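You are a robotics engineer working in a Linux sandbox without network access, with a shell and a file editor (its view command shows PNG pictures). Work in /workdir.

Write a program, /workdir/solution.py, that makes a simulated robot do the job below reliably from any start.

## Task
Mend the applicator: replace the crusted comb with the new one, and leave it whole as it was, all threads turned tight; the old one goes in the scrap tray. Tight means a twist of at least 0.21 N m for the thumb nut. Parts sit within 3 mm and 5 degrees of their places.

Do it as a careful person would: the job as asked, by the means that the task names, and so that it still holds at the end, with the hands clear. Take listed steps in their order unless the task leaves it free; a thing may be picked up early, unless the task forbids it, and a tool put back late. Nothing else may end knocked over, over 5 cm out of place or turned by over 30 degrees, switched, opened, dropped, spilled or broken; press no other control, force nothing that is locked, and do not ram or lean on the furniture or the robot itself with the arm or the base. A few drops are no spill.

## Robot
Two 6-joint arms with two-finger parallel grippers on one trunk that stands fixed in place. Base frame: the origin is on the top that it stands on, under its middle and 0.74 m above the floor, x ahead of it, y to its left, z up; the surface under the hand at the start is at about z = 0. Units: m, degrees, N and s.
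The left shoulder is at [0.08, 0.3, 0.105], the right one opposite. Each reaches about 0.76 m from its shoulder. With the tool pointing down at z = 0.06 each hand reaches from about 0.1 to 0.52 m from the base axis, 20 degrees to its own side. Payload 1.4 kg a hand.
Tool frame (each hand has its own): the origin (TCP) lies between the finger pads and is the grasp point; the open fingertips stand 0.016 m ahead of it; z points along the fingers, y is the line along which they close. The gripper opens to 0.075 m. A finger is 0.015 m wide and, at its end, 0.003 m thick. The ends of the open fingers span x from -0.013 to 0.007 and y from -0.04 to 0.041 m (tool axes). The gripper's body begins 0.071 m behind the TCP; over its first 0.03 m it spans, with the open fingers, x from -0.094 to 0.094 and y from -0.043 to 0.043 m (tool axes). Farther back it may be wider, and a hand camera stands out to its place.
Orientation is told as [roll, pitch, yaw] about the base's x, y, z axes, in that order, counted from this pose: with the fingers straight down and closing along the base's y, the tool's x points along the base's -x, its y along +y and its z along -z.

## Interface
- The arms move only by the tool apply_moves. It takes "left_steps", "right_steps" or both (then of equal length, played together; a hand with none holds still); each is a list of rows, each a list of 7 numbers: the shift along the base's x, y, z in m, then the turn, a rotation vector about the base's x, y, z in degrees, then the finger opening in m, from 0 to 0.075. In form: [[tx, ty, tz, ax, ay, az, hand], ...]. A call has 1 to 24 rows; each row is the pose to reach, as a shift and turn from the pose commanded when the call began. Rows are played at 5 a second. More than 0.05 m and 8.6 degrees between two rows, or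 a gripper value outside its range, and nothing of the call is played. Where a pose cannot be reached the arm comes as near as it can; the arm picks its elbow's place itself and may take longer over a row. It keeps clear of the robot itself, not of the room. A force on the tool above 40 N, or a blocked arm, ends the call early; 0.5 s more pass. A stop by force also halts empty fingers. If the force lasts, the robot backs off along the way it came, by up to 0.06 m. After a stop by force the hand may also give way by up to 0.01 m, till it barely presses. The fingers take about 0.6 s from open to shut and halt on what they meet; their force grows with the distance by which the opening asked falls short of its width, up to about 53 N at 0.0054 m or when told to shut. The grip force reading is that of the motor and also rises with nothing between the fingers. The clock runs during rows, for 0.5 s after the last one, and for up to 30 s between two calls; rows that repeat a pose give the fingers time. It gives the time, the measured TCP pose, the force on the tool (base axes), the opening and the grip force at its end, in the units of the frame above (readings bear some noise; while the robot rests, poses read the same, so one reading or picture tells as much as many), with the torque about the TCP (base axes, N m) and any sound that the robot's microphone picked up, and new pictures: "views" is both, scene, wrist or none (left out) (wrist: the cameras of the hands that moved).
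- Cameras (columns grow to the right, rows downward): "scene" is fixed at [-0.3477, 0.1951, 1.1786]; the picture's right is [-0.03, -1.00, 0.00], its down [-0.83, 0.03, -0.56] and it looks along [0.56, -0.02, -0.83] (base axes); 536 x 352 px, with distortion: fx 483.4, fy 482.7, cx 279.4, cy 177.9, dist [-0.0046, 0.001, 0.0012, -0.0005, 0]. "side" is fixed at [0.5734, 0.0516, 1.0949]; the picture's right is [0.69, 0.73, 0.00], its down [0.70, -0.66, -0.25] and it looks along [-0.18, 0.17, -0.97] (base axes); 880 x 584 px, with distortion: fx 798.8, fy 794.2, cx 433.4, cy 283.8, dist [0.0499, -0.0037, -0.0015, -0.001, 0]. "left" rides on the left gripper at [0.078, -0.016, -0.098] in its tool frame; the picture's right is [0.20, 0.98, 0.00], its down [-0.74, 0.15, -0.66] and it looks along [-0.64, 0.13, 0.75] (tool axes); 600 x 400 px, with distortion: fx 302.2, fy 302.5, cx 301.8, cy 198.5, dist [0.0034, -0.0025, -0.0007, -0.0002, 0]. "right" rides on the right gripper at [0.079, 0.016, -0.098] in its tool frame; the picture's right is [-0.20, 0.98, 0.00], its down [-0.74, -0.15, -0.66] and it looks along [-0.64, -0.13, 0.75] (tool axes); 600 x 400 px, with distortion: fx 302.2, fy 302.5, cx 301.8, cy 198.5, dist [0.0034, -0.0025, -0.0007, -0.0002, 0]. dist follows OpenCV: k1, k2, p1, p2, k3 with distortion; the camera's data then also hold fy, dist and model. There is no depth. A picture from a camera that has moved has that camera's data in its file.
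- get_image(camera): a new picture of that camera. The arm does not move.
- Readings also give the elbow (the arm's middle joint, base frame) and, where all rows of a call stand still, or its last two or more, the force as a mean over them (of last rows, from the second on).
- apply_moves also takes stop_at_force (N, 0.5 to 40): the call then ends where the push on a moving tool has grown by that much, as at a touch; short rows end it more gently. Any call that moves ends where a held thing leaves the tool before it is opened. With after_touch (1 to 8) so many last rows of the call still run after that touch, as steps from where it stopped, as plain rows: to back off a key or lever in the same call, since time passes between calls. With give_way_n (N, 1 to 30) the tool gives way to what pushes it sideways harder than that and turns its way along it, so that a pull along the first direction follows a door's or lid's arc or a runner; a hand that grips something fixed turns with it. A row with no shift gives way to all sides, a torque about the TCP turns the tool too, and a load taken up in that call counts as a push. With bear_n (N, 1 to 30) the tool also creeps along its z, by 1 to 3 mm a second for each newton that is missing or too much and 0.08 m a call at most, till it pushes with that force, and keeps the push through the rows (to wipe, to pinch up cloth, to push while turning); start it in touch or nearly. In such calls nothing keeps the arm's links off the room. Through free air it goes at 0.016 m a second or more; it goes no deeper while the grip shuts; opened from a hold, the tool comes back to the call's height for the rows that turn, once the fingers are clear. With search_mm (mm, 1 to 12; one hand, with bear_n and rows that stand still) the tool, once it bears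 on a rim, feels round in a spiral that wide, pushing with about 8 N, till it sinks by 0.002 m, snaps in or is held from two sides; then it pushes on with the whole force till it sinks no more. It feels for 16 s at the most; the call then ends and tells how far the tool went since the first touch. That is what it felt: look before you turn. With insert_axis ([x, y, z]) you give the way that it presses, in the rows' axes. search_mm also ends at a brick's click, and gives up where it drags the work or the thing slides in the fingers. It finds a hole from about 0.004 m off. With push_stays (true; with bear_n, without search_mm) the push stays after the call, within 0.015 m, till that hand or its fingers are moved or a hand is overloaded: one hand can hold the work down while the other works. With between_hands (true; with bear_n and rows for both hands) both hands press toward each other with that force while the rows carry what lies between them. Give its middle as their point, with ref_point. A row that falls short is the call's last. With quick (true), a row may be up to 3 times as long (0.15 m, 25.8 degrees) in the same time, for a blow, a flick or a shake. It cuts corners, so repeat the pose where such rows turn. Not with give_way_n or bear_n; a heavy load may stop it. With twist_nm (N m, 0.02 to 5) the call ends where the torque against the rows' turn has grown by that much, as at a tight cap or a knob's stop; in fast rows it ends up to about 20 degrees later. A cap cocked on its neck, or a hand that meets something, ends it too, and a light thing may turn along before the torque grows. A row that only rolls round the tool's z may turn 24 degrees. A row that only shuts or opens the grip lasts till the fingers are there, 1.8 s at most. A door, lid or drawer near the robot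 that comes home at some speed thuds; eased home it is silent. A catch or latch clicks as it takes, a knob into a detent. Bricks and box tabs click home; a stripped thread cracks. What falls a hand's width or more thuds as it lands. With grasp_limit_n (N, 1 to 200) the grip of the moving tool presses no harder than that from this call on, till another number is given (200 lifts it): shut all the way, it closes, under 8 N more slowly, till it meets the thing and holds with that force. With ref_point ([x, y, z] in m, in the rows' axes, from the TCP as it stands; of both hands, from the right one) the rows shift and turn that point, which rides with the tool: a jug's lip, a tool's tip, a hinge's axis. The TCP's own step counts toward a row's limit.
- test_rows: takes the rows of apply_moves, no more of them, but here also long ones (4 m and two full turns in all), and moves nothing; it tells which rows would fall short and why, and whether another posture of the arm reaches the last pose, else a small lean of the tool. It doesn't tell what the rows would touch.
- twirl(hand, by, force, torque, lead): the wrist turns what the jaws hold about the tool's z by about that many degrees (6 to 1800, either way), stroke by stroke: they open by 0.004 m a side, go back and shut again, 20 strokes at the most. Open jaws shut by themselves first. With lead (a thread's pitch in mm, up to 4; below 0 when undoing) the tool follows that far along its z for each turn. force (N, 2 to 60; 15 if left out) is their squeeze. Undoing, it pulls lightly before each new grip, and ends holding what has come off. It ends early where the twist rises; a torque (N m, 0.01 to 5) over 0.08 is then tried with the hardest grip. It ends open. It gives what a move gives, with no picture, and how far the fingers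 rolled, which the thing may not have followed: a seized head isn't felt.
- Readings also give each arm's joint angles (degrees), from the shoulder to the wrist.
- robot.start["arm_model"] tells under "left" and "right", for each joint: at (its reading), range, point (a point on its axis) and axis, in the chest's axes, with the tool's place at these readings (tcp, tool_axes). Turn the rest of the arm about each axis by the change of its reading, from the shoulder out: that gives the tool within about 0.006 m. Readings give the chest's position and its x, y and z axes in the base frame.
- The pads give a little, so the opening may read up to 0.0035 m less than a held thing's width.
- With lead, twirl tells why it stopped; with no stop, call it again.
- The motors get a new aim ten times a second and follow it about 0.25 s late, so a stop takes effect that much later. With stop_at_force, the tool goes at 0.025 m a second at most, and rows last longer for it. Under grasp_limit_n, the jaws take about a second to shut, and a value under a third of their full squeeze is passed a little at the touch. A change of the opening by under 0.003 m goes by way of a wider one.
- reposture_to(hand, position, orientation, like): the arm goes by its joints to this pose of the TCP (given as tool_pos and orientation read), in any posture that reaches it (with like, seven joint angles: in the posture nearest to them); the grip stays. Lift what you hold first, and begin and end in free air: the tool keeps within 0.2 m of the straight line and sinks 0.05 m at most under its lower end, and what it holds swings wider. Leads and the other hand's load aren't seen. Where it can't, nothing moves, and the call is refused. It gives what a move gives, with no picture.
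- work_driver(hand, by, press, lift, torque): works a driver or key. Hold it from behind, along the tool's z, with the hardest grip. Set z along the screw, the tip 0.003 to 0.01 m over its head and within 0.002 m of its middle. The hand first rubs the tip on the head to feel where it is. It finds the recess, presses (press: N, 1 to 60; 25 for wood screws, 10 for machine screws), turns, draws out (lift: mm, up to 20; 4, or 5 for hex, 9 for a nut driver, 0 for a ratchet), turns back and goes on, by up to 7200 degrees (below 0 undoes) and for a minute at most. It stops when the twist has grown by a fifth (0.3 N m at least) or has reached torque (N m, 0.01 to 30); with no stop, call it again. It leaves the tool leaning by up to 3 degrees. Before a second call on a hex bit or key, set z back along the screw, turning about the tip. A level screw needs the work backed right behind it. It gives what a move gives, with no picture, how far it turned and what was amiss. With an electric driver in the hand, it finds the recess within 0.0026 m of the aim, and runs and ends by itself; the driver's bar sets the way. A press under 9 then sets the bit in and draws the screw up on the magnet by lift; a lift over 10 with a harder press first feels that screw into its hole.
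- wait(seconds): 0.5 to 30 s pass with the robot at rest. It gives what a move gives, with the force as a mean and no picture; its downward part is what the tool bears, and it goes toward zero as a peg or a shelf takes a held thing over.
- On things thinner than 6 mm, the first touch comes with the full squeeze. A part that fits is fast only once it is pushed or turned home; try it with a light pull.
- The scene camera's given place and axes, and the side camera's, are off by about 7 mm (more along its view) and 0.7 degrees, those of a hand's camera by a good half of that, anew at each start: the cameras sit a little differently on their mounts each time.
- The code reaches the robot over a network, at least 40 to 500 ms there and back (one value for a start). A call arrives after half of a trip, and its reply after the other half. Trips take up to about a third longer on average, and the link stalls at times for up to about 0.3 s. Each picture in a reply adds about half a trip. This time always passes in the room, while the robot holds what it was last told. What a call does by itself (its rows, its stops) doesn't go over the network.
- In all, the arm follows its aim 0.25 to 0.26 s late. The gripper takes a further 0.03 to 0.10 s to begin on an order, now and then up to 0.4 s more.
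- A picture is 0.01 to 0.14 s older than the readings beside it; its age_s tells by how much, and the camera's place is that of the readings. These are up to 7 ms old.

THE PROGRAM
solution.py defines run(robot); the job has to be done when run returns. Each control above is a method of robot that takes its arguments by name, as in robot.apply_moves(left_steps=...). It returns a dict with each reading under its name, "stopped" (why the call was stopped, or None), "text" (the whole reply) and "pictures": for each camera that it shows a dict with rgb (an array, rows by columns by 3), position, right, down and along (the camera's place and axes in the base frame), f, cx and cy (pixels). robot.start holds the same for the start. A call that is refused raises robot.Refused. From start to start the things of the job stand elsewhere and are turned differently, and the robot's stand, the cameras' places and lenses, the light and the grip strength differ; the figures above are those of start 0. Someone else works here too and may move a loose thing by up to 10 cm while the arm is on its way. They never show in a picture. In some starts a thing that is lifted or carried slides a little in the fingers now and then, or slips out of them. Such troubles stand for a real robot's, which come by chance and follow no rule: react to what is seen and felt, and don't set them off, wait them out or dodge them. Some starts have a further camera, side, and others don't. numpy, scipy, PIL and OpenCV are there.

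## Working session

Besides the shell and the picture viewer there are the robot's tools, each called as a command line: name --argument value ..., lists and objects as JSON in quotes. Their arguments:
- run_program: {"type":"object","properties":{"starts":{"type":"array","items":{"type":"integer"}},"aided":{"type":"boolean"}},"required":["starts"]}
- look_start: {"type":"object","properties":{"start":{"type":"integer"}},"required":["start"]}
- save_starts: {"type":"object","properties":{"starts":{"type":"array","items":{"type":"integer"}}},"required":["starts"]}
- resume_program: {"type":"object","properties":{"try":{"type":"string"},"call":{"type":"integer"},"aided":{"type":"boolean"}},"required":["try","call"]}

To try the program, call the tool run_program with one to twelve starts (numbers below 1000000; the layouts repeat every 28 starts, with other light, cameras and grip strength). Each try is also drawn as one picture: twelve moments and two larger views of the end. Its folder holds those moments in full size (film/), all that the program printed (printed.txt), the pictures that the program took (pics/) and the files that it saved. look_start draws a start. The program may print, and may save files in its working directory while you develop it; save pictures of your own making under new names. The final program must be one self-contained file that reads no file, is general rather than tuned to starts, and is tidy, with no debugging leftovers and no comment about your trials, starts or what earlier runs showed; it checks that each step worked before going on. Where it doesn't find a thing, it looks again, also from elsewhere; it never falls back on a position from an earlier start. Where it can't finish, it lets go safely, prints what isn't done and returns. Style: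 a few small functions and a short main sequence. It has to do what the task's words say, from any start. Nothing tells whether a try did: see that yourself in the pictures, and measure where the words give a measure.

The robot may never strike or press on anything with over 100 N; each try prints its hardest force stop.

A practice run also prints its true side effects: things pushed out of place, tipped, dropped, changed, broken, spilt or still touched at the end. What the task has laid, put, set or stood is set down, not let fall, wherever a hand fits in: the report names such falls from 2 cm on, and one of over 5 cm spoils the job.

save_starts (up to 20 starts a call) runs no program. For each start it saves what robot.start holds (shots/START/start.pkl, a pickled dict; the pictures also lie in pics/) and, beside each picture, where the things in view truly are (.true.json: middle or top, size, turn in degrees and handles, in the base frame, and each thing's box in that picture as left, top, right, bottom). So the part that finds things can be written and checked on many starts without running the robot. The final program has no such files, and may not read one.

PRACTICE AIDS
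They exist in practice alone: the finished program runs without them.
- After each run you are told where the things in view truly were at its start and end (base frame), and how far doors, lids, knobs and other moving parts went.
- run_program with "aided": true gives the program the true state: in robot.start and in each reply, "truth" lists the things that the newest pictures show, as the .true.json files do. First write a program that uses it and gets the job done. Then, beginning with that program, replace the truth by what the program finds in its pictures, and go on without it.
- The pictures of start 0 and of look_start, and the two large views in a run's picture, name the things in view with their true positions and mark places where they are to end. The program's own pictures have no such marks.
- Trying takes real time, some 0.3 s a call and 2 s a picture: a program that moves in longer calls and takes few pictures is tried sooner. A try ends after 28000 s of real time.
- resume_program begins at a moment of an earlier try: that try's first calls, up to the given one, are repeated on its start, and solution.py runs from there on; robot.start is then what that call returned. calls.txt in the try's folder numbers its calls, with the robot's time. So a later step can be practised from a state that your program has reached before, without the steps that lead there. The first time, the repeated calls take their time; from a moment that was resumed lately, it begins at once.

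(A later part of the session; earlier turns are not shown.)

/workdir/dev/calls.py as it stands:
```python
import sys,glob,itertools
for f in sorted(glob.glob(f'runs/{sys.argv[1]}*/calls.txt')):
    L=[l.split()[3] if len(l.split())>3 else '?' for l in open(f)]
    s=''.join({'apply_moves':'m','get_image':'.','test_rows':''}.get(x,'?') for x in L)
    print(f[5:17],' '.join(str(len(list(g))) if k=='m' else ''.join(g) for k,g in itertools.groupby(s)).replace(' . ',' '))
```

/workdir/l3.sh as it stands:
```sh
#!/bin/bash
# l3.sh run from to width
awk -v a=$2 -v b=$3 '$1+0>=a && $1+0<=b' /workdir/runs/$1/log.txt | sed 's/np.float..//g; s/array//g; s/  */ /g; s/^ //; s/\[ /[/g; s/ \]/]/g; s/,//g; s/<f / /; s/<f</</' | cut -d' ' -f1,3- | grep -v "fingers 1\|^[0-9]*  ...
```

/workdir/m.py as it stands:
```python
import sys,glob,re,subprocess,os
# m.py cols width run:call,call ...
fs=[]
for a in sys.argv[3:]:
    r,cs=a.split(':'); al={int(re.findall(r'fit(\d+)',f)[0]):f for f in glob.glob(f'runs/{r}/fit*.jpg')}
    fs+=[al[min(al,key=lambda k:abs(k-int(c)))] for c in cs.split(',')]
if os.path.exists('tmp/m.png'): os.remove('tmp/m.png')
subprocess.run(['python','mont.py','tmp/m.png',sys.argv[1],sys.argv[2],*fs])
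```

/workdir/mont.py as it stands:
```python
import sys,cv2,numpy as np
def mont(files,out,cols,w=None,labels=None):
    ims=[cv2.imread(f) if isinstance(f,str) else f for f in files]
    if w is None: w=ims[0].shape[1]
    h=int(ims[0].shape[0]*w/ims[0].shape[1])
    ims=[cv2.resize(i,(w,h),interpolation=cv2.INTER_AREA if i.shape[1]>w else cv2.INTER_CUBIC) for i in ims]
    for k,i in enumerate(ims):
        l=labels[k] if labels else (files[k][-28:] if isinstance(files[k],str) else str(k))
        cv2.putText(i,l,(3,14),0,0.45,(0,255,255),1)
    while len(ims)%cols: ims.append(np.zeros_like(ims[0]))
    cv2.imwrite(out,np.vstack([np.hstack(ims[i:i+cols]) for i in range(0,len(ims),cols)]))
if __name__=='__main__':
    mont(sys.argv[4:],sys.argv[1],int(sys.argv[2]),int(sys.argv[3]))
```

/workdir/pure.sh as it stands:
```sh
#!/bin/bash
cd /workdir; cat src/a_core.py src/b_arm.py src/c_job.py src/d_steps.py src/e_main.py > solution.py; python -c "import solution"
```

```bash
cd /workdir; ./l3.sh 050_start230 330 362 330; python m.py 2 600 050_start235:18 050_start236:193
```

```text
330 l resists<<genexpr><stroke 2 at [314.5 132.8 95.4] err [-1.8 1.3 -0.3 0.3 0.6 0.4] F [-3.8 4.2 -0.3] Mz 0.07 w 28.9 29.1 j [71.4 91.6 -19.1] 
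331 l resists<<genexpr><stroke 2 at [315.9 132.5 95.4] err [-0.4 0.9 -0.2 0.4 0.4 0.9] F [1.8 -1.7 1.4] Mz 0.05 w 28.9 29.5 j [70.2 91.8 -60.3] 
332 l resists<<genexpr><stroke 2 at [315.8 132. 95.1] err [-0.5 0.4 -0.3 0.6 0.2 1.] F [4.3 -2.9 0.9] Mz 0.08 w 28.9 30.0 j [69.1 92. -105.3] 
333 l wind_back<stroke<screw_down 13 at [316.7 131.2 96.3] err [0.4 -0.4 0.2 0.3 0.1 0.3] F [3.4 -1.5 1.9] Mz -0.06 w 38.9 0.0 j [68.4 91.8 108.1] 
334 l stroke<screw_down 3 at [316.2 131. 95.6] err [-0.1 -0.6 -0.5 0.1 0.1 0.1] F [0.5 -0.5 -0.3] Mz -0.02 w 29.1 29.2 j [68.2 91.6 107.8] 
335 l resists<<genexpr><stroke 2 at [315. 130.7 95.8] err [-1.3 -0.9 -0.1 -0.1 0.1 0.5] F [-3.2 0.9 -0.3] Mz 0.13 w 28.9 29.6 j [69.2 91.4 63.] 
336 l resists<<genexpr><stroke 2 at [314.4 131.3 96.] err [-1.8 -0.2 0.2 -0.3 0.2 0.5] F [-2.8 1.8 -0.2] Mz 0.11 w 28.9 29.5 j [70.6 91.2 21.3] 
337 l resists<<genexpr><stroke 2 at [315.9 129.9 96.] err [-0.4 -1.6 0.3 -0.4 0.1 2.8] F [6.1 -3.9 3.1] Mz 0.44 w 28.2 26.8 j [70.9 91.4 -16.9] 
338 l wind_back<twist<g 9 at [316.2 131. 95.7] err [-1.9 -2.2 0.3 3.8 1.9 -134.8] F [-0.2 0.2 -0.1] Mz 0.01 w 38.5 0.2 j [70.9 91.5 -16.8] {'left hand out of reach approached as far as the arm can': "row 1 (row 1: the arm can't take that pose from this posture; short by 0.0 m and 3.0 degrees)"}
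338 !! FAILED screw_down the arm fell short
343 SPOT ('second nut' 1 (0.84) ([318.5 130.1 82.6 -1.8 -15.6 63.4]))
347 SPOT ('second nut' 2 (0.84) ([320.3 128.7 79.5 -20.9 -9.  38.7]))
351 SPOT ('second nut' 2 (0.83) ([319.9 131.6 77.9 -8.4 -2.7 119.5]))
352 FIND_AGAIN ('second nut' ([316.4 131.8 81.9]) 'tilt' (0.0) 2 [])
353 l travel<reach_for 2 at [314.8 133.2 145.6] err [-1.5 1.2 0.3 0.1 0.2 -0.2] F [-3.7 3.0 -2.8] Mz -0.06 w 38.1 0.0 j [79. 91.6 107.4] 
361 l wind_back<stroke<screw_down 3 at [315.4 132.8 94.1] err [-1.1 0.9 -2. 0.2 0.3 0.2] F [-1.2 0.6 -2.8] Mz 0.03 w 38.1 0.1 j [67.6 91.5 107.6] 
362 l stroke<screw_down 3 at [316.2 131.1 95.1] err [-0.3 -0.9 -1. 0.1 -0. 0.1] F [1.4 0.7 -0.4] Mz -0.03 w 29.1 29.7 j [67.5 91.6 107.8] 
```

View /workdir/tmp/m.png

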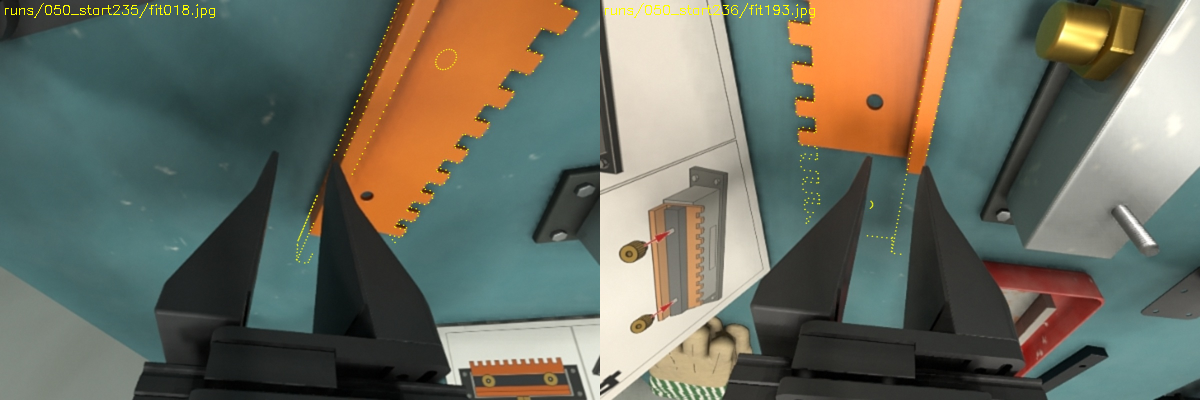

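```bash
cd /workdir; grep -h "out of reach" runs/0[345]*/log.txt | sed -E 's/ at \[.*\{/ /; s/^ *[0-9]+ +[0-9]+ //; s/hand out of reach.*can.: //' | cut -c1-170 | sort | uniq -c | sort -rn | head -20; ./l3.sh 050_start230 362 384 200
```

```text
      2 l wind_back<twist<g 9 'left "row 1 (row 1: the arm can't take that pose from this posture; short by 0.0 m and 3.0 degrees)"}
      1 r travel<recognise<f 42 'right 'row 5 (row 5: joint 4 at its end (1 is at the shoulder); short by 0.007 m and 7.0 degrees)'}
      1 r slide<settle<reach_for 3 'right "row 3 (row 3: the arm would meet the robot's body; short by 0.006 m and 1.0 degrees)"}
      1 r slide<release<set_down 2 'right 'row 2 (row 2: joint 4 at its end (1 is at the shoulder); short by 0.006 m and 1.0 degrees)'}
      1 l wind_back<twist<g 11 'left "row 1 (row 1: the arm can't take that pose from this posture; short by 0.0 m and 3.0 degrees)"}
      1 l travel<surveys<<genexpr> 8 'left 'row 8 (row 8: joint 4 at its end (1 is at the shoulder); short by 0.018 m and 1.0 degrees)'}
      1 l travel<recognise<f 12 'left 'row 8 (row 8: joint 4 at its end (1 is at the shoulder); short by 0.02 m and 4.0 degrees)'}
      1 l slide<settle<lines_up 1 'left 'row 1 (row 1: joint 4 at its end (1 is at the shoulder); short by 0.001 m and 3.0 degrees)'}
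362 l stroke<screw_down 3 at [316.2 131.1 95.1] err [-0.3 -0.9 -1. 0.1 -0. 0.1] F [1.4 0.7 -0.4] Mz -0.03 w 29.1 29.7 j [67.5 91.6 107.8] 
363 l resists<<genexpr><stroke 2 at [315.9 132.5 94.8] err [-0.5 0.7 -1.2 0.4 0.1 1.6] F [-4.7 2.5 0.5] Mz 0.2 w 29.1 28.3 j [68.9 91.8 63.8] 
364 l wind_back<twist<g 5 at [315.3 132. 95.1] err [-1.2 0.1 -1. 0.2 0.4 -0.1] F [3.0 -2.4 0.5] Mz -0.03 w 38.8 0.2 j [67.9 91.5 107.5] 
365 l twist<g<screw_down 5 at [315.2 130.3 96.4] err [-1.3 -1.7 0.3 0.1 -0.2 0.3] F [0.0 -0.3 -0.4] Mz 0.03 w 38.8 0.0 j [68.1 91.5 95.9] 
366 l grip<twist<g 1 at [315.6 129.8 96.3] err [-0.8 -2.2 0.2 -0.1 -0.3 0.3] F [1.2 -0.9 1.7] Mz -0.05 w 28.7 49.8 j [67.9 91.5 95.9] 
367 l twist<g<screw_down 3 at [315.4 129.7 96.2] err [-1. -2.2 0.1 -0.3 -0.2 1.8] F [-1.6 -0.3 0.0] Mz 0.25 w 28.6 50.0 j [67.9 91.2 93.3] 
368 l twist<g<screw_down 3 at [315.3 129.6 96.3] err [-1.1 -2.2 0.2 -0.4 0.2 1.6] F [3.2 -2.4 1.4] Mz 0.29 w 28.3 49.7 j [68.3 91. 89.] 
369 l twist<g<screw_down 3 at [314.9 129.8 96.1] err [-1.6 -2.1 -0. -0.2 0.5 2.4] F [-1.9 -0.9 -0.9] Mz 0.37 w 28.2 49.5 j [68.8 91. 85.9] 
370 l twist<g<screw_down 3 at [314.8 130. 96.] err [-1.6 -1.9 -0.1 -0.3 0.5 3.6] F [-1.3 -1.0 -0.8] Mz 0.47 w 28.3 49.9 j [68.7 90.9 83.] 
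370 TWIST 0.44
371 l grip<screw_down 1 at [313.4 130.5 95.8] err [-3. -1.4 -0.4 -0.3 0.6 0.9] F [-1.3 0.3 -0.1] Mz 0.04 w 38.5 0.1 j [68.8 90.9 80.4] 
372 l slide<rise<screw_down 2 at [314.3 129.2 122.8] err [0.9 -1.3 -3. -0.1 0.1 0.] F [-2.3 0.9 -2.2] Mz 0.03 w 38.5 0.1 j [74.9 90.8 80.5] 
375 l travel<inspect<put_on 12 at [317.5 199.6 135.9] err [0.4 -1.9 1.1 -0.4 -1. 0.2] F [2.3 0.8 0.8] Mz 0.07 w 75.0 0.0 j [77. 92. 0.2] 
377 === STEP 8
381 l travel<reach_for 16 at [432.9 262.2 70.9] err [-0.8 -0.7 0.5 0.4 -0.3 -0.5] F [-0.9 0.1 1.1] Mz 0.0 w 42.9 0.0 j [67.6 92.2 70.1] 
382 fit first nut 1 n 103 merit 79 share 0.77 change [-0.7 -0.3 0.3 -0.1 0.1 -0.] local [434.1 263.3 -0. -0. 0. -96.9] off [0.1 0.1 0.5 0.7 -1.7 -1.4] 0.3s
```

```bash
cd /workdir; rm -rf src_v8; cp -r src src_v8; ./pure.sh; cp solution.py pure_051.py; wc -l solution.py; python -m pyflakes solution.py 2>&1 | head; grep -nE "open\(|pickle|log\(|truth|print\(" solution.py; awk 'length>120' solution.py | wc -l; tail -22 solution.py; df -h /workdir | tail -1
```

```text
1371 solution.py
python3.13: No module named pyflakes
226:# Bounds on log(red / green), log(blue / green) and log(green / the table's green).
245:        red, green, blue = cv2.split(2 * np.log(smooth))
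1369:        print(f"Stopped: {failure}. Not done: {', '.join(undone)}.")
0
                self.free_hand()
                break
        with suppress(Failed):
            self.travel(self.busy, self.busy.parked)


def run(robot):
    job = Job(robot)
    steps = [(job.lay_ready, job.new),
             *((job.take_off, part) for part in (*job.nuts, job.bar)),
             (job.scrap, job.old),
             *((job.put_on, part) for part in (job.new, job.bar, *job.nuts[::-1]))]
    try:
        job.survey()
        while steps:
            job.see_to(*steps[0])
            del steps[0]
    except Failed as failure:
        undone = (f"{step.__name__.replace('_', ' ')} the {part.name}" for step, part in steps)
        print(f"Stopped: {failure}. Not done: {', '.join(undone)}.")
    finally:
        job.withdraw()
/dev/vda        252G   27G   55G  33% /
```

run_program --starts '[295,296,297,298,299,300,301,302,303,304]'

```text
start 295: the program ran to its end; ended at 768 s after 483 calls; force stops 0; side effects: none; picture: runs/051_start295/film.png
truly, at the start (base frame, m): new comb middle [0.279, 0.329, 0.011], turned -143.0 degrees; clamp bar middle [0.368, 0.127, 0.066], turned -135.0 degrees; thumb nut middle [0.417, 0.177, 0.081], turned -135.0 degrees; thumb nut middle [0.318, 0.078, 0.081], turned -135.0 degrees; crusted comb middle [0.363, 0.132, 0.066], turned -135.0 degrees; comb scrap top [0.583, 0.364, 0.004], turned -135.0 degrees; duct tape middle [0.262, -0.474, 0.024], turned -135.0 degrees; scrap tray middle [0.583, 0.364, 0.015], turned -135.0 degrees; applicator leaflet middle [0.519, -0.155, 0.133], turned -138.0 degrees
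truly, at the end (base frame, m): new comb middle [0.363, 0.132, 0.066], turned -135.0 degrees; clamp bar middle [0.368, 0.128, 0.066], turned -135.0 degrees; thumb nut middle [0.417, 0.177, 0.081], turned -166.0 degrees; thumb nut middle [0.318, 0.078, 0.081], turned -82.0 degrees; crusted comb middle [0.574, 0.359, 0.015], turned 45.0 degrees; comb scrap top [0.583, 0.364, 0.004], turned -135.0 degrees; duct tape middle [0.262, -0.474, 0.024], turned -135.0 degrees; applicator leaflet middle [0.519, -0.155, 0.133], turned -138.0 degrees; scrap tray middle [0.583, 0.364, 0.015], turned -135.0 degrees

start 296: the program ran to its end; ended at 933 s after 623 calls; force stops 0; side effects: none; picture: runs/051_start296/film.png
truly, at the start (base frame, m): new comb middle [0.134, -0.115, 0.011], turned 93.0 degrees; clamp bar middle [0.32, 0.2, 0.066], turned -90.0 degrees; thumb nut middle [0.32, 0.27, 0.081], turned -90.0 degrees; thumb nut middle [0.32, 0.13, 0.081], turned -90.0 degrees; crusted comb middle [0.314, 0.2, 0.066], turned -90.0 degrees; comb scrap top [0.305, 0.52, 0.004], turned -90.0 degrees; applicator leaflet middle [0.603, 0.127, 0.133], turned -88.0 degrees; scrap tray middle [0.305, 0.52, 0.015], turned -90.0 degrees; duct tape middle [0.67, -0.3, 0.024], turned -90.0 degrees
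truly, at the end (base frame, m): new comb middle [0.315, 0.2, 0.066], turned -90.0 degrees; clamp bar middle [0.321, 0.199, 0.066], turned -90.0 degrees; thumb nut middle [0.32, 0.27, 0.081], turned -77.0 degrees; thumb nut middle [0.32, 0.13, 0.081], turned 4.0 degrees; crusted comb middle [0.31, 0.524, 0.015], turned 90.0 degrees; comb scrap top [0.305, 0.52, 0.004], turned -90.0 degrees; scrap tray middle [0.305, 0.52, 0.015], turned -90.0 degrees; duct tape middle [0.67, -0.3, 0.024], turned -90.0 degrees

start 297: the program ran to its end; ended at 836 s after 496 calls; force stops 0; side effects: none; picture: runs/051_start297/film.png
truly, at the start (base frame, m): new comb middle [0.131, -0.044, 0.011], turned -128.0 degrees; clamp bar middle [0.368, 0.127, 0.066], turned -135.0 degrees; thumb nut middle [0.417, 0.177, 0.081], turned -135.0 degrees; thumb nut middle [0.318, 0.078, 0.081], turned -135.0 degrees; crusted comb middle [0.363, 0.132, 0.066], turned -135.0 degrees; comb scrap top [0.583, 0.364, 0.004], turned -135.0 degrees; scrap tray middle [0.583, 0.364, 0.015], turned -135.0 degrees; duct tape middle [0.262, -0.474, 0.024], turned -135.0 degrees; applicator leaflet middle [0.56, -0.017, 0.133], turned -132.0 degrees
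truly, at the end (base frame, m): new comb middle [0.363, 0.131, 0.066], turned -135.0 degrees; clamp bar middle [0.367, 0.127, 0.066], turned -135.0 degrees; thumb nut middle [0.417, 0.177, 0.081], turned 85.0 degrees; thumb nut middle [0.318, 0.078, 0.081], turned -164.0 degrees; crusted comb middle [0.587, 0.359, 0.015], turned 45.0 degrees; comb scrap top [0.583, 0.364, 0.004], turned -135.0 degrees; duct tape middle [0.262, -0.474, 0.024], turned -135.0 degrees; applicator leaflet middle [0.56, -0.017, 0.133], turned -132.0 degrees; scrap tray middle [0.583, 0.364, 0.015], turned -135.0 degrees

start 298: the program ran to its end; ended at 843 s after 542 calls; force stops 0; side effects: none; picture: runs/051_start298/film.png
truly, at the start (base frame, m): new comb middle [0.211, 0.227, 0.011], turned 50.0 degrees; clamp bar middle [0.368, 0.127, 0.066], turned -135.0 degrees; thumb nut middle [0.417, 0.177, 0.081], turned -135.0 degrees; thumb nut middle [0.318, 0.078, 0.081], turned -135.0 degrees; crusted comb middle [0.363, 0.132, 0.066], turned -135.0 degrees; comb scrap top [0.583, 0.364, 0.004], turned -135.0 degrees; duct tape middle [0.262, -0.474, 0.024], turned -135.0 degrees; scrap tray middle [0.583, 0.364, 0.015], turned -135.0 degrees; applicator leaflet middle [0.493, -0.13, 0.133], turned -126.0 degrees
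truly, at the end (base frame, m): new comb middle [0.364, 0.132, 0.066], turned -135.0 degrees; clamp bar middle [0.369, 0.127, 0.066], turned -135.0 degrees; thumb nut middle [0.417, 0.177, 0.081], turned -117.0 degrees; thumb nut middle [0.318, 0.078, 0.081], turned -149.0 degrees; crusted comb middle [0.588, 0.365, 0.015], turned 45.0 degrees; comb scrap top [0.583, 0.364, 0.004], turned -135.0 degrees; duct tape middle [0.262, -0.474, 0.024], turned -135.0 degrees; applicator leaflet middle [0.493, -0.13, 0.133], turned -126.0 degrees; scrap tray middle [0.583, 0.364, 0.015], turned -135.0 degrees

start 299: the program ran to its end; ended at 3993 s after 1736 calls; force stops 1, the hardest at 40 N; side effects: none; picture: runs/051_start299/film.png
truly, at the start (base frame, m): new comb middle [0.215, -0.131, 0.011], turned -6.0 degrees; clamp bar middle [0.368, 0.127, 0.066], turned -135.0 degrees; thumb nut middle [0.417, 0.177, 0.081], turned -135.0 degrees; thumb nut middle [0.318, 0.078, 0.081], turned -135.0 degrees; crusted comb middle [0.363, 0.132, 0.066], turned -135.0 degrees; comb scrap top [0.583, 0.364, 0.004], turned -135.0 degrees; scrap tray middle [0.583, 0.364, 0.015], turned -135.0 degrees; applicator leaflet middle [0.618, -0.073, 0.133], turned -129.0 degrees; duct tape middle [0.262, -0.474, 0.024], turned -135.0 degrees
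truly, at the end (base frame, m): new comb middle [0.363, 0.131, 0.066], turned -135.0 degrees; clamp bar middle [0.368, 0.127, 0.066], turned -135.0 degrees; thumb nut middle [0.335, 0.261, 0.009], turned -24.0 degrees; thumb nut middle [0.089, 0.253, 0.009], turned 31.0 degrees; crusted comb middle [0.584, 0.356, 0.015], turned 45.0 degrees; comb scrap top [0.583, 0.364, 0.004], turned -135.0 degrees; duct tape middle [0.262, -0.474, 0.024], turned -135.0 degrees; scrap tray middle [0.583, 0.364, 0.015], turned -135.0 degrees
Stopped: the second nut is not where it was. Not done: put on the second nut, put on the first nut.

start 300: the program ran to its end; ended at 674 s after 466 calls; force stops 0; side effects: none; picture: runs/051_start300/film.png
truly, at the start (base frame, m): new comb middle [0.197, -0.042, 0.011], turned 59.0 degrees; clamp bar middle [0.27, 0.25, 0.066], turned -90.0 degrees; thumb nut middle [0.27, 0.32, 0.081], turned -90.0 degrees; thumb nut middle [0.27, 0.18, 0.081], turned -90.0 degrees; crusted comb middle [0.264, 0.25, 0.066], turned -90.0 degrees; comb scrap top [0.255, 0.57, 0.004], turned -90.0 degrees; applicator leaflet middle [0.484, 0.273, 0.133], turned -88.0 degrees; duct tape middle [0.62, -0.25, 0.024], turned -90.0 degrees; scrap tray middle [0.255, 0.57, 0.015], turned -90.0 degrees
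truly, at the end (base frame, m): new comb middle [0.265, 0.249, 0.066], turned -90.0 degrees; clamp bar middle [0.271, 0.249, 0.066], turned -90.0 degrees; thumb nut middle [0.27, 0.32, 0.081], turned 23.0 degrees; thumb nut middle [0.27, 0.18, 0.081], turned -14.0 degrees; crusted comb middle [0.261, 0.572, 0.015], turned 90.0 degrees; comb scrap top [0.255, 0.57, 0.004], turned -90.0 degrees; duct tape middle [0.62, -0.25, 0.024], turned -90.0 degrees; scrap tray middle [0.255, 0.57, 0.015], turned -90.0 degrees; applicator leaflet middle [0.484, 0.273, 0.133], turned -88.0 degrees

start 301: the program ran to its end; ended at 719 s after 497 calls; force stops 0; side effects: none; picture: runs/051_start301/film.png
truly, at the start (base frame, m): new comb middle [0.363, -0.249, 0.011], turned 81.0 degrees; clamp bar middle [0.27, 0.15, 0.066], turned -90.0 degrees; thumb nut middle [0.27, 0.22, 0.081], turned -90.0 degrees; thumb nut middle [0.27, 0.08, 0.081], turned -90.0 degrees; crusted comb middle [0.264, 0.15, 0.066], turned -90.0 degrees; comb scrap top [0.255, 0.47, 0.004], turned -90.0 degrees; scrap tray middle [0.255, 0.47, 0.015], turned -90.0 degrees; duct tape middle [0.62, -0.35, 0.024], turned -90.0 degrees; applicator leaflet middle [0.556, 0.101, 0.133], turned -85.0 degrees; work gloves middle [0.609, 0.598, 0.013], turned -98.0 degrees
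truly, at the end (base frame, m): new comb middle [0.265, 0.15, 0.066], turned -90.0 degrees; clamp bar middle [0.271, 0.149, 0.066], turned -90.0 degrees; thumb nut middle [0.27, 0.22, 0.081], turned -101.0 degrees; thumb nut middle [0.27, 0.08, 0.081], turned -30.0 degrees; crusted comb middle [0.26, 0.467, 0.015], turned 90.0 degrees; comb scrap top [0.255, 0.47, 0.004], turned -90.0 degrees; scrap tray middle [0.255, 0.47, 0.015], turned -90.0 degrees

start 302: the program ran to its end; ended at 765 s after 501 calls; force stops 0; side effects: none; picture: runs/051_start302/film.png
truly, at the start (base frame, m): new comb middle [0.216, -0.035, 0.011], turned 18.0 degrees; clamp bar middle [0.32, 0.2, 0.066], turned -90.0 degrees; thumb nut middle [0.32, 0.27, 0.081], turned -90.0 degrees; thumb nut middle [0.32, 0.13, 0.081], turned -90.0 degrees; crusted comb middle [0.314, 0.2, 0.066], turned -90.0 degrees; comb scrap top [0.305, 0.52, 0.004], turned -90.0 degrees; applicator leaflet middle [0.604, 0.134, 0.133], turned -82.0 degrees; scrap tray middle [0.305, 0.52, 0.015], turned -90.0 degrees; duct tape middle [0.67, -0.3, 0.024], turned -90.0 degrees
truly, at the end (base frame, m): new comb middle [0.314, 0.201, 0.066], turned -89.0 degrees; clamp bar middle [0.32, 0.2, 0.066], turned -89.0 degrees; thumb nut middle [0.32, 0.27, 0.081], turned -18.0 degrees; thumb nut middle [0.32, 0.13, 0.081], turned -3.0 degrees; crusted comb middle [0.316, 0.521, 0.015], turned 90.0 degrees; comb scrap top [0.305, 0.52, 0.004], turned -90.0 degrees; scrap tray middle [0.305, 0.52, 0.015], turned -90.0 degrees; duct tape middle [0.67, -0.3, 0.024], turned -90.0 degrees

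start 303: the program ran to its end; ended at 863 s after 518 calls; force stops 0; side effects: none; picture: runs/051_start303/film.png
truly, at the start (base frame, m): new comb middle [0.161, -0.055, 0.011], turned 22.0 degrees; clamp bar middle [0.368, 0.127, 0.066], turned -135.0 degrees; thumb nut middle [0.417, 0.177, 0.081], turned -135.0 degrees; thumb nut middle [0.318, 0.078, 0.081], turned -135.0 degrees; crusted comb middle [0.363, 0.132, 0.066], turned -135.0 degrees; comb scrap top [0.583, 0.364, 0.004], turned -135.0 degrees; duct tape middle [0.262, -0.474, 0.024], turned -135.0 degrees; scrap tray middle [0.583, 0.364, 0.015], turned -135.0 degrees; applicator leaflet middle [0.508, -0.126, 0.133], turned -127.0 degrees
truly, at the end (base frame, m): new comb middle [0.365, 0.131, 0.066], turned -135.0 degrees; clamp bar middle [0.368, 0.126, 0.066], turned -135.0 degrees; thumb nut middle [0.417, 0.177, 0.081], turned -19.0 degrees; thumb nut middle [0.318, 0.078, 0.081], turned -49.0 degrees; crusted comb middle [0.587, 0.357, 0.015], turned 45.0 degrees; comb scrap top [0.583, 0.364, 0.004], turned -135.0 degrees; duct tape middle [0.262, -0.474, 0.024], turned -135.0 degrees; applicator leaflet middle [0.508, -0.126, 0.133], turned -127.0 degrees; scrap tray middle [0.583, 0.364, 0.015], turned -135.0 degrees

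start 304: the program ran to its end; ended at 842 s after 523 calls; force stops 0; side effects: none; picture: runs/051_start304/film.png
truly, at the start (base frame, m): new comb middle [0.079, 0.109, 0.011], turned 123.0 degrees; clamp bar middle [0.297, 0.127, 0.066], turned -135.0 degrees; thumb nut middle [0.346, 0.177, 0.081], turned -135.0 degrees; thumb nut middle [0.247, 0.078, 0.081], turned -135.0 degrees; crusted comb middle [0.293, 0.132, 0.066], turned -135.0 degrees; comb scrap top [0.513, 0.364, 0.004], turned -135.0 degrees; scrap tray middle [0.513, 0.364, 0.015], turned -135.0 degrees; duct tape middle [0.191, -0.474, 0.024], turned -135.0 degrees; applicator leaflet middle [0.448, -0.072, 0.133], turned -116.0 degrees
truly, at the end (base frame, m): new comb middle [0.294, 0.131, 0.066], turned -135.0 degrees; clamp bar middle [0.297, 0.126, 0.066], turned -135.0 degrees; thumb nut middle [0.346, 0.177, 0.081], turned 24.0 degrees; thumb nut middle [0.247, 0.078, 0.081], turned -71.0 degrees; crusted comb middle [0.523, 0.36, 0.015], turned -135.0 degrees; comb scrap top [0.513, 0.364, 0.004], turned -135.0 degrees; duct tape middle [0.191, -0.474, 0.024], turned -135.0 degrees; applicator leaflet middle [0.448, -0.072, 0.133], turned -116.0 degrees; scrap tray middle [0.513, 0.364, 0.015], turned -135.0 degrees
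```

```bash
cd /workdir; python dev/calls.py 051 2>/dev/null | cut -c1-420; ls runs/051_start299/pics/*.png | wc -l; grep -v -E "apply_moves$|get_image$|test_rows$" runs/051_start299/calls.txt | head
```

```text
051_start295 1 ... 1 1 1 1 1 1 36 2 3 2 1 1 36 2 3 1 2 1 3 2 3 1 3 2 3 8 3 1 .. 1 6 1 4 1 1 3 1 3 .. 1 1 1 3 1 2 3 1 3 .. 1 2 1 3 1 1 3 1 3 1 1 86 1 .. 1 4 2 3 1 1 3 1 3 2 1 80 1 .. 3
051_start296 1 ... 1 1 1 2 2 1 36 2 3 2 2 2 36 2 3 1 1 2 4 3 1 2 1 1 6 2 6 1 6 1 6 10 1 1 1 1 1 5 1 1 1 1 3 1 1 1 2 1 6 1 1 1 2 1 4 3 3 2 1 1 3 4 3 1 .. 1 1 2 3 2 2 3 1 3 .. 1 2 3 3 2 2 3 1 3 .. 1 2 1 3 1 2 3 1 3 1 1 76 1 .. 1 2 1 3 1 2 3 1 3 2 2 78 1 .. 3
051_start297 1 ... 1 1 1 1 1 2 36 2 3 2 1 2 36 2 3 1 3 2 4 2 3 1 2 3 4 4 3 1 .. 1 2 2 3 1 3 3 1 3 1 3 1 3 1 3 .. 1 3 1 3 1 3 3 1 3 .. 1 2 1 3 1 1 3 1 3 2 1 76 1 .. 1 2 2 3 1 3 3 1 3 2 2 80 1 .. 3
051_start298 1 ... 1 1 1 1 1 2 3 2 3 1 1 1 36 3 3 2 2 1 36 2 3 1 2 1 4 2 3 1 1 2 3 4 3 1 .. 3 1 2 2 1 3 2 3 5 3 1 .. 1 2 2 3 1 2 3 1 3 .. 1 2 2 3 1 3 3 1 3 .. 1 3 1 3 1 2 3 1 3 3 1 77 1 .. 1 3 2 3 1 2 3 1 4 2 1 78 1 .. 3
051_start299 1 ... 1 1 1 1 2 1 3 2 3 1 2 1 36 2 3 2 1 2 36 2 3 1 2 1 3 2 3 1 1 1 4 4 3 1 .. 1 3 1 3 1 2 3 1 3 .. 1 3 1 4 1 3 3 3 3 1 3 .. 1 2 1 3 4 2 2 1 1 1 3 2 3 4 2 2 1 2 1 3 1 4 2 1 3 1 1 3 1 1 3 1 6 1 6 2 6 1 6 12 3 ... 2 1 1 2 1 1 2 2 ... 1 2 1 1 2 2 1 2 3 3 ... 2 1 2 2 1 2 2 2 2 2 2 ... 2 2 2 1 1 2 1 1 2 2 2 ... 1 2 2 2 3 2 2 3 3 3 ... 2 1 2 1 2 1 3 3 ... 2 1 1 1 2 1 2 ... 1 1 1 1 1 2 1 1 1 4 2 ... 1 2 1 1 1 2
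051_start300 1 ... 1 1 1 1 1 2 36 2 3 2 1 1 36 2 3 1 1 1 4 2 3 1 1 1 3 3 3 1 .. 1 1 2 3 2 2 3 1 3 .. 1 2 1 3 2 2 3 1 3 .. 1 2 1 3 1 2 3 1 3 2 1 79 1 .. 1 3 1 3 1 2 3 1 3 1 1 78 1 .. 3
051_start301 1 ... 1 1 1 2 1 1 3 2 3 2 2 1 36 2 3 2 1 1 36 2 3 1 2 1 3 2 3 1 1 1 3 3 3 1 .. 1 2 1 4 1 4 3 1 3 .. 1 2 3 3 1 2 3 1 3 .. 1 3 1 3 1 2 3 1 3 2 2 80 1 .. 1 3 1 3 1 2 3 1 3 1 1 80 2 .. 3
051_start302 1 ... 1 1 2 1 4 2 3 2 3 1 1 1 36 2 3 1 1 1 36 2 3 1 2 1 3 2 3 2 1 1 4 3 3 1 .. 1 2 3 3 1 3 3 1 3 1 3 .. 1 2 1 3 1 2 3 1 3 .. 1 2 1 3 1 2 3 1 3 1 2 76 1 .. 1 2 1 3 1 2 3 1 3 2 1 77 1 .. 3
051_start303 1 ... 1 1 1 1 4 1 36 2 3 2 2 3 36 2 3 1 1 3 6 1 1 1 1 2 3 2 3 1 2 2 3 4 3 1 .. 1 3 1 1 1 2 1 3 2 2 3 1 3 .. 1 2 1 3 1 3 3 1 3 .. 1 3 2 3 1 2 3 1 3 4 1 79 1 .. 1 1 2 3 1 3 3 1 3 2 1 76 1 .. 3
051_start304 1 ... 1 1 1 1 1 1 3 5 3 2 2 2 36 2 3 2 2 1 36 2 3 1 1 1 3 2 3 1 1 1 4 7 3 1 .. 1 6 1 3 2 2 3 1 3 .. 1 3 1 1 1 3 3 4 1 3 3 1 3 .. 1 2 2 4 1 3 3 1 3 1 1 80 1 .. 1 2 1 3 1 2 3 1 3 1 2 78 1 .. 3
515
```

View /workdir/runs/051_start299/film.png

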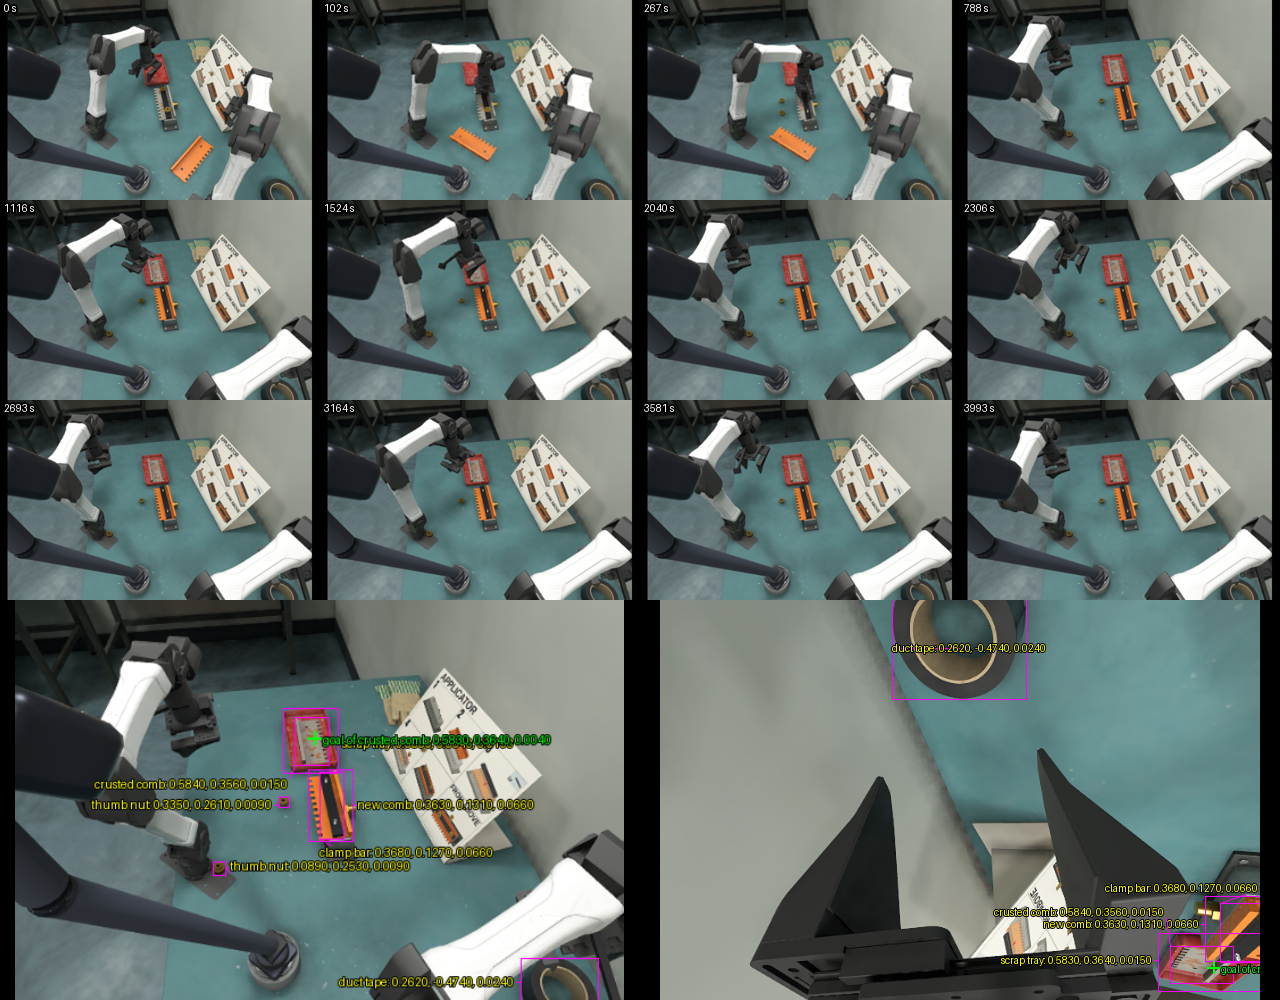

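```bash
cd /workdir; cat > dev/pics.py <<'E'
import sys,glob,cv2,numpy as np
run=glob.glob('runs/'+sys.argv[1])[0];a,b,cols=int(sys.argv[2]),int(sys.argv[3]),int(sys.argv[4])
calls=[l.split() for l in open(run+'/calls.txt')];imgs=[c for c in calls if c[3]=='get_image']
fs=sorted((f for f in glob.glob(run+'/pics/*.png') if '/000_' not in f),key=lambda f:int(f.split('/')[-1].split('_')[0]))
out=[]
for c,f in zip(imgs,fs):
    if a<=int(c[0])<=b:
        im=cv2.resize(cv2.imread(f),(1600//cols,1066//cols),interpolation=cv2.INTER_AREA);cv2.putText(im,f'{c[0]} {c[1]}s',(4,14),0,.5,(0,255,255));out.append(im)
out+=[0*out[0]]*(-len(out)%cols)
cv2.imwrite('tmp/m.png',np.vstack([np.hstack(out[i:i+cols]) for i in range(0,len(out),cols)]))
E
sed -n 245,345p runs/051_start299/calls.txt | awk '{printf "%s:%s%s ", $1, $2, substr($4,1,1)}'; python dev/pics.py 051_start299 262 345 5
```

```text
245:385.5a 246:385.6g 247:387.6a 248:390.0a 249:394.0a 250:394.1g 251:395.9a 252:398.4a 253:402.4a 254:402.4g 255:404.6a 256:404.7g 257:406.3a 258:407.9a 259:408.1t 260:411.4a 261:411.4g 262:412.2g 263:412.7t 264:412.8t 265:412.9t 266:414.5a 267:414.6g 268:415.9a 269:416.7a 270:416.8g 271:418.1a 272:418.2g 273:419.4a 274:420.4a 275:422.3a 276:422.3g 277:425.8a 278:426.8a 279:427.8a 280:427.9t 281:431.8a 282:431.8g 283:434.0t 284:438.1a 285:441.9a 286:442.0g 287:443.7t 288:443.8t 289:447.6a 290:451.0a 291:451.1g 292:481.2t 293:481.3t 294:481.4t 295:482.9a 296:483.0g 297:484.6a 298:484.7g 299:486.3a 300:486.4g 301:487.9a 302:488.9a 303:490.8a 304:490.9g 305:493.4a 306:494.2a 307:494.3g 308:496.6a 309:498.0a 310:499.8a 311:499.9g 312:501.1a 313:503.1a 314:503.3t 315:507.2a 316:510.8a 317:510.9g 318:513.2t 319:517.0a 320:520.6a 321:520.9g 322:522.9t 323:527.0a 324:531.0a 325:531.3g 326:561.4t 327:561.5t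 328:561.6t 329:562.6a 330:562.7g 331:564.4a 332:565.2a 333:565.3g 334:566.6a 335:566.7g 336:567.9a 337:569.4a 338:571.2a 339:571.4g 340:574.6a 341:574.7g 342:575.7a 343:576.7a 344:576.9t 345:580.5a 
```

View /workdir/tmp/m.png

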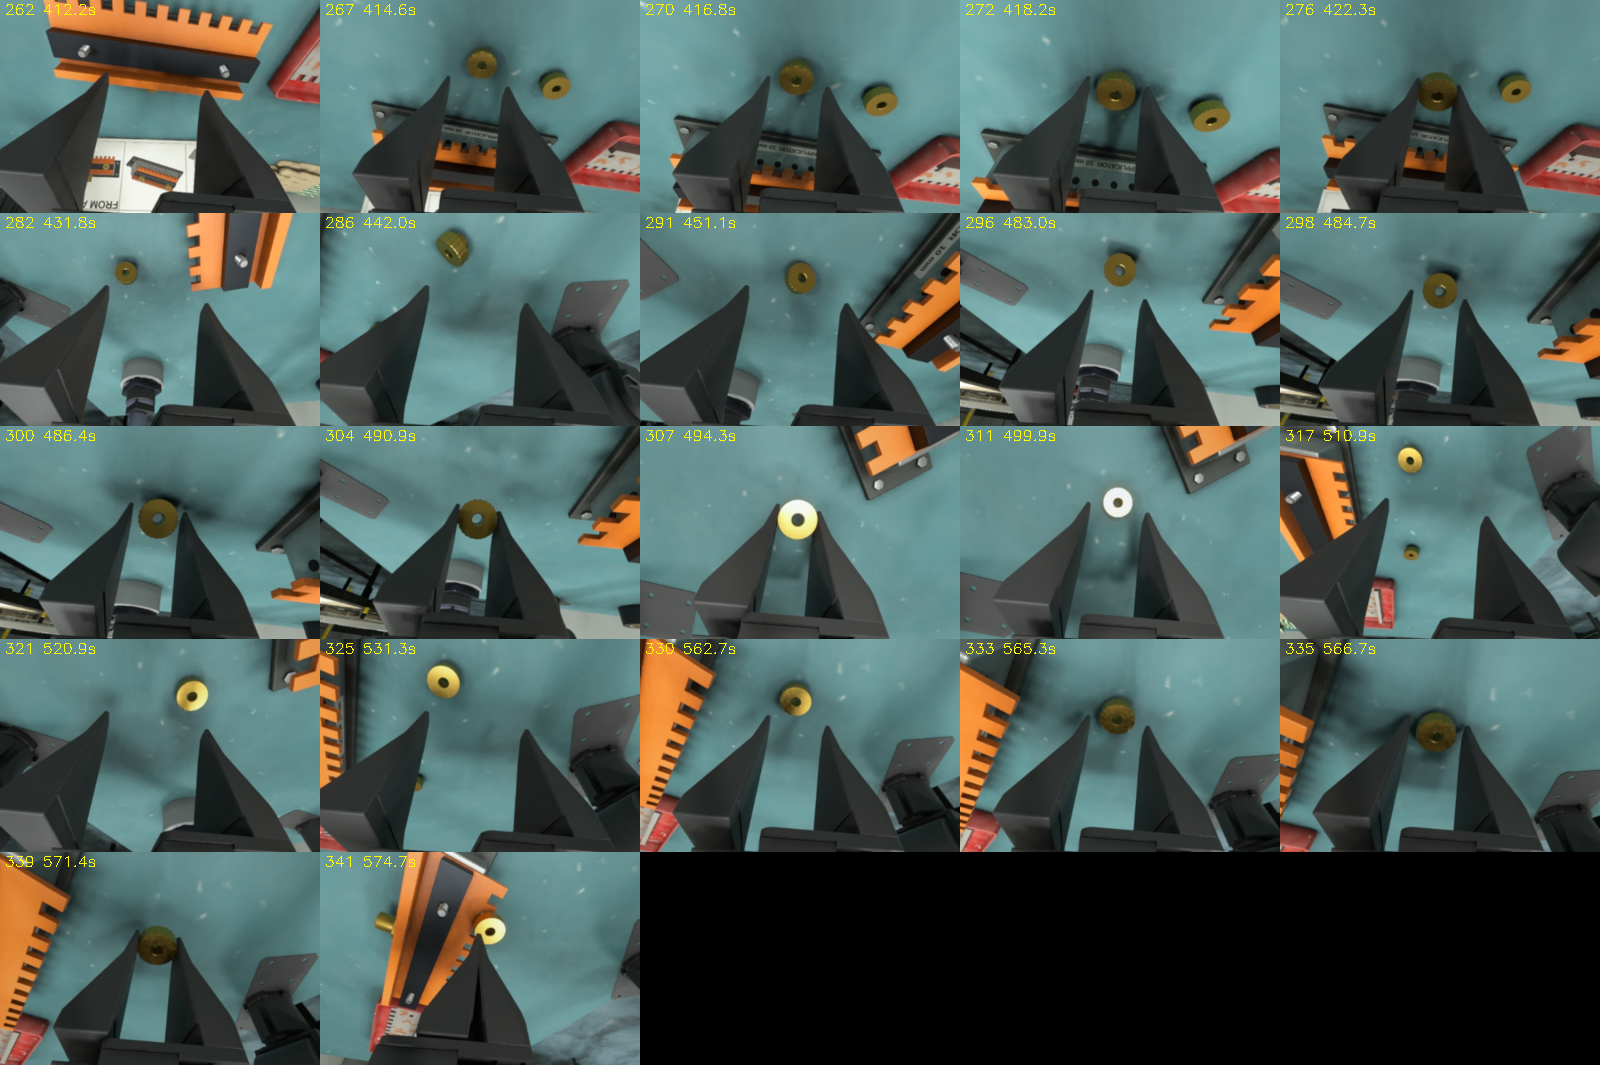

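```bash
cd /workdir; sed -n 345,470p runs/051_start299/calls.txt | awk '{printf "%s:%s%s ", $1, $2, substr($4,1,1)}'; python dev/pics.py 051_start299 342 450 6
```

```text
345:580.5a 346:584.0a 347:584.1g 348:586.0t 349:589.9a 350:593.5a 351:593.6g 352:596.3t 353:599.2a 354:599.3g 355:629.5t 356:629.6t 357:629.7t 358:629.8t 359:629.9t 360:630.0t 361:630.8a 362:632.4a 363:632.5t 364:633.3a 365:633.4g 366:634.8t 367:637.5a 368:637.6g 369:640.4t 370:643.2a 371:643.3g 372:673.4t 373:673.5t 374:673.6t 375:673.7t 376:673.8t 377:673.9t 378:674.0t 379:674.1t 380:674.2t 381:674.3t 382:675.1a 383:677.1a 384:677.2t 385:678.9a 386:679.0g 387:680.4t 388:683.6a 389:683.6g 390:686.2t 391:689.4a 392:689.5g 393:719.6t 394:719.7t 395:719.8t 396:723.4a 397:726.6a 398:730.6a 399:730.6g 400:732.3a 401:732.4g 402:734.0a 403:734.8a 404:735.7a 405:736.5a 406:737.3a 407:738.1a 408:738.2g 409:739.8a 410:739.9g 411:741.3a 412:742.1a 413:742.9a 414:743.7a 415:744.5a 416:745.3a 417:745.4g 418:746.9a 419:747.7a 420:747.8g 421:749.2a 422:750.0a 423:750.8a 424:751.6a 425:752.4a 426:753.2a 427:753.3g 428:754.9a 429:755.0g 430:756.3a 431:757.1a 432:757.9a 433:758.7a 434:759.5a 435:760.3a 436:760.4g 437:761.5a 438:762.4a 439:763.2a 440:764.0a 441:764.8a 442:765.6a 443:766.4a 444:767.2a 445:769.2a 446:769.4t 447:773.1a 448:776.6a 449:779.6a 450:779.7g 451:783.9a 452:787.1a 453:788.1a 454:788.2g 455:788.4g 456:788.5g 457:792.5t 458:795.7a 459:798.7a 460:798.8g 461:801.0t 462:801.1t 463:804.7a 464:804.8g 465:806.9t 466:808.1a 467:808.2g 468:810.0t 469:814.1a 470:817.9a 
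```

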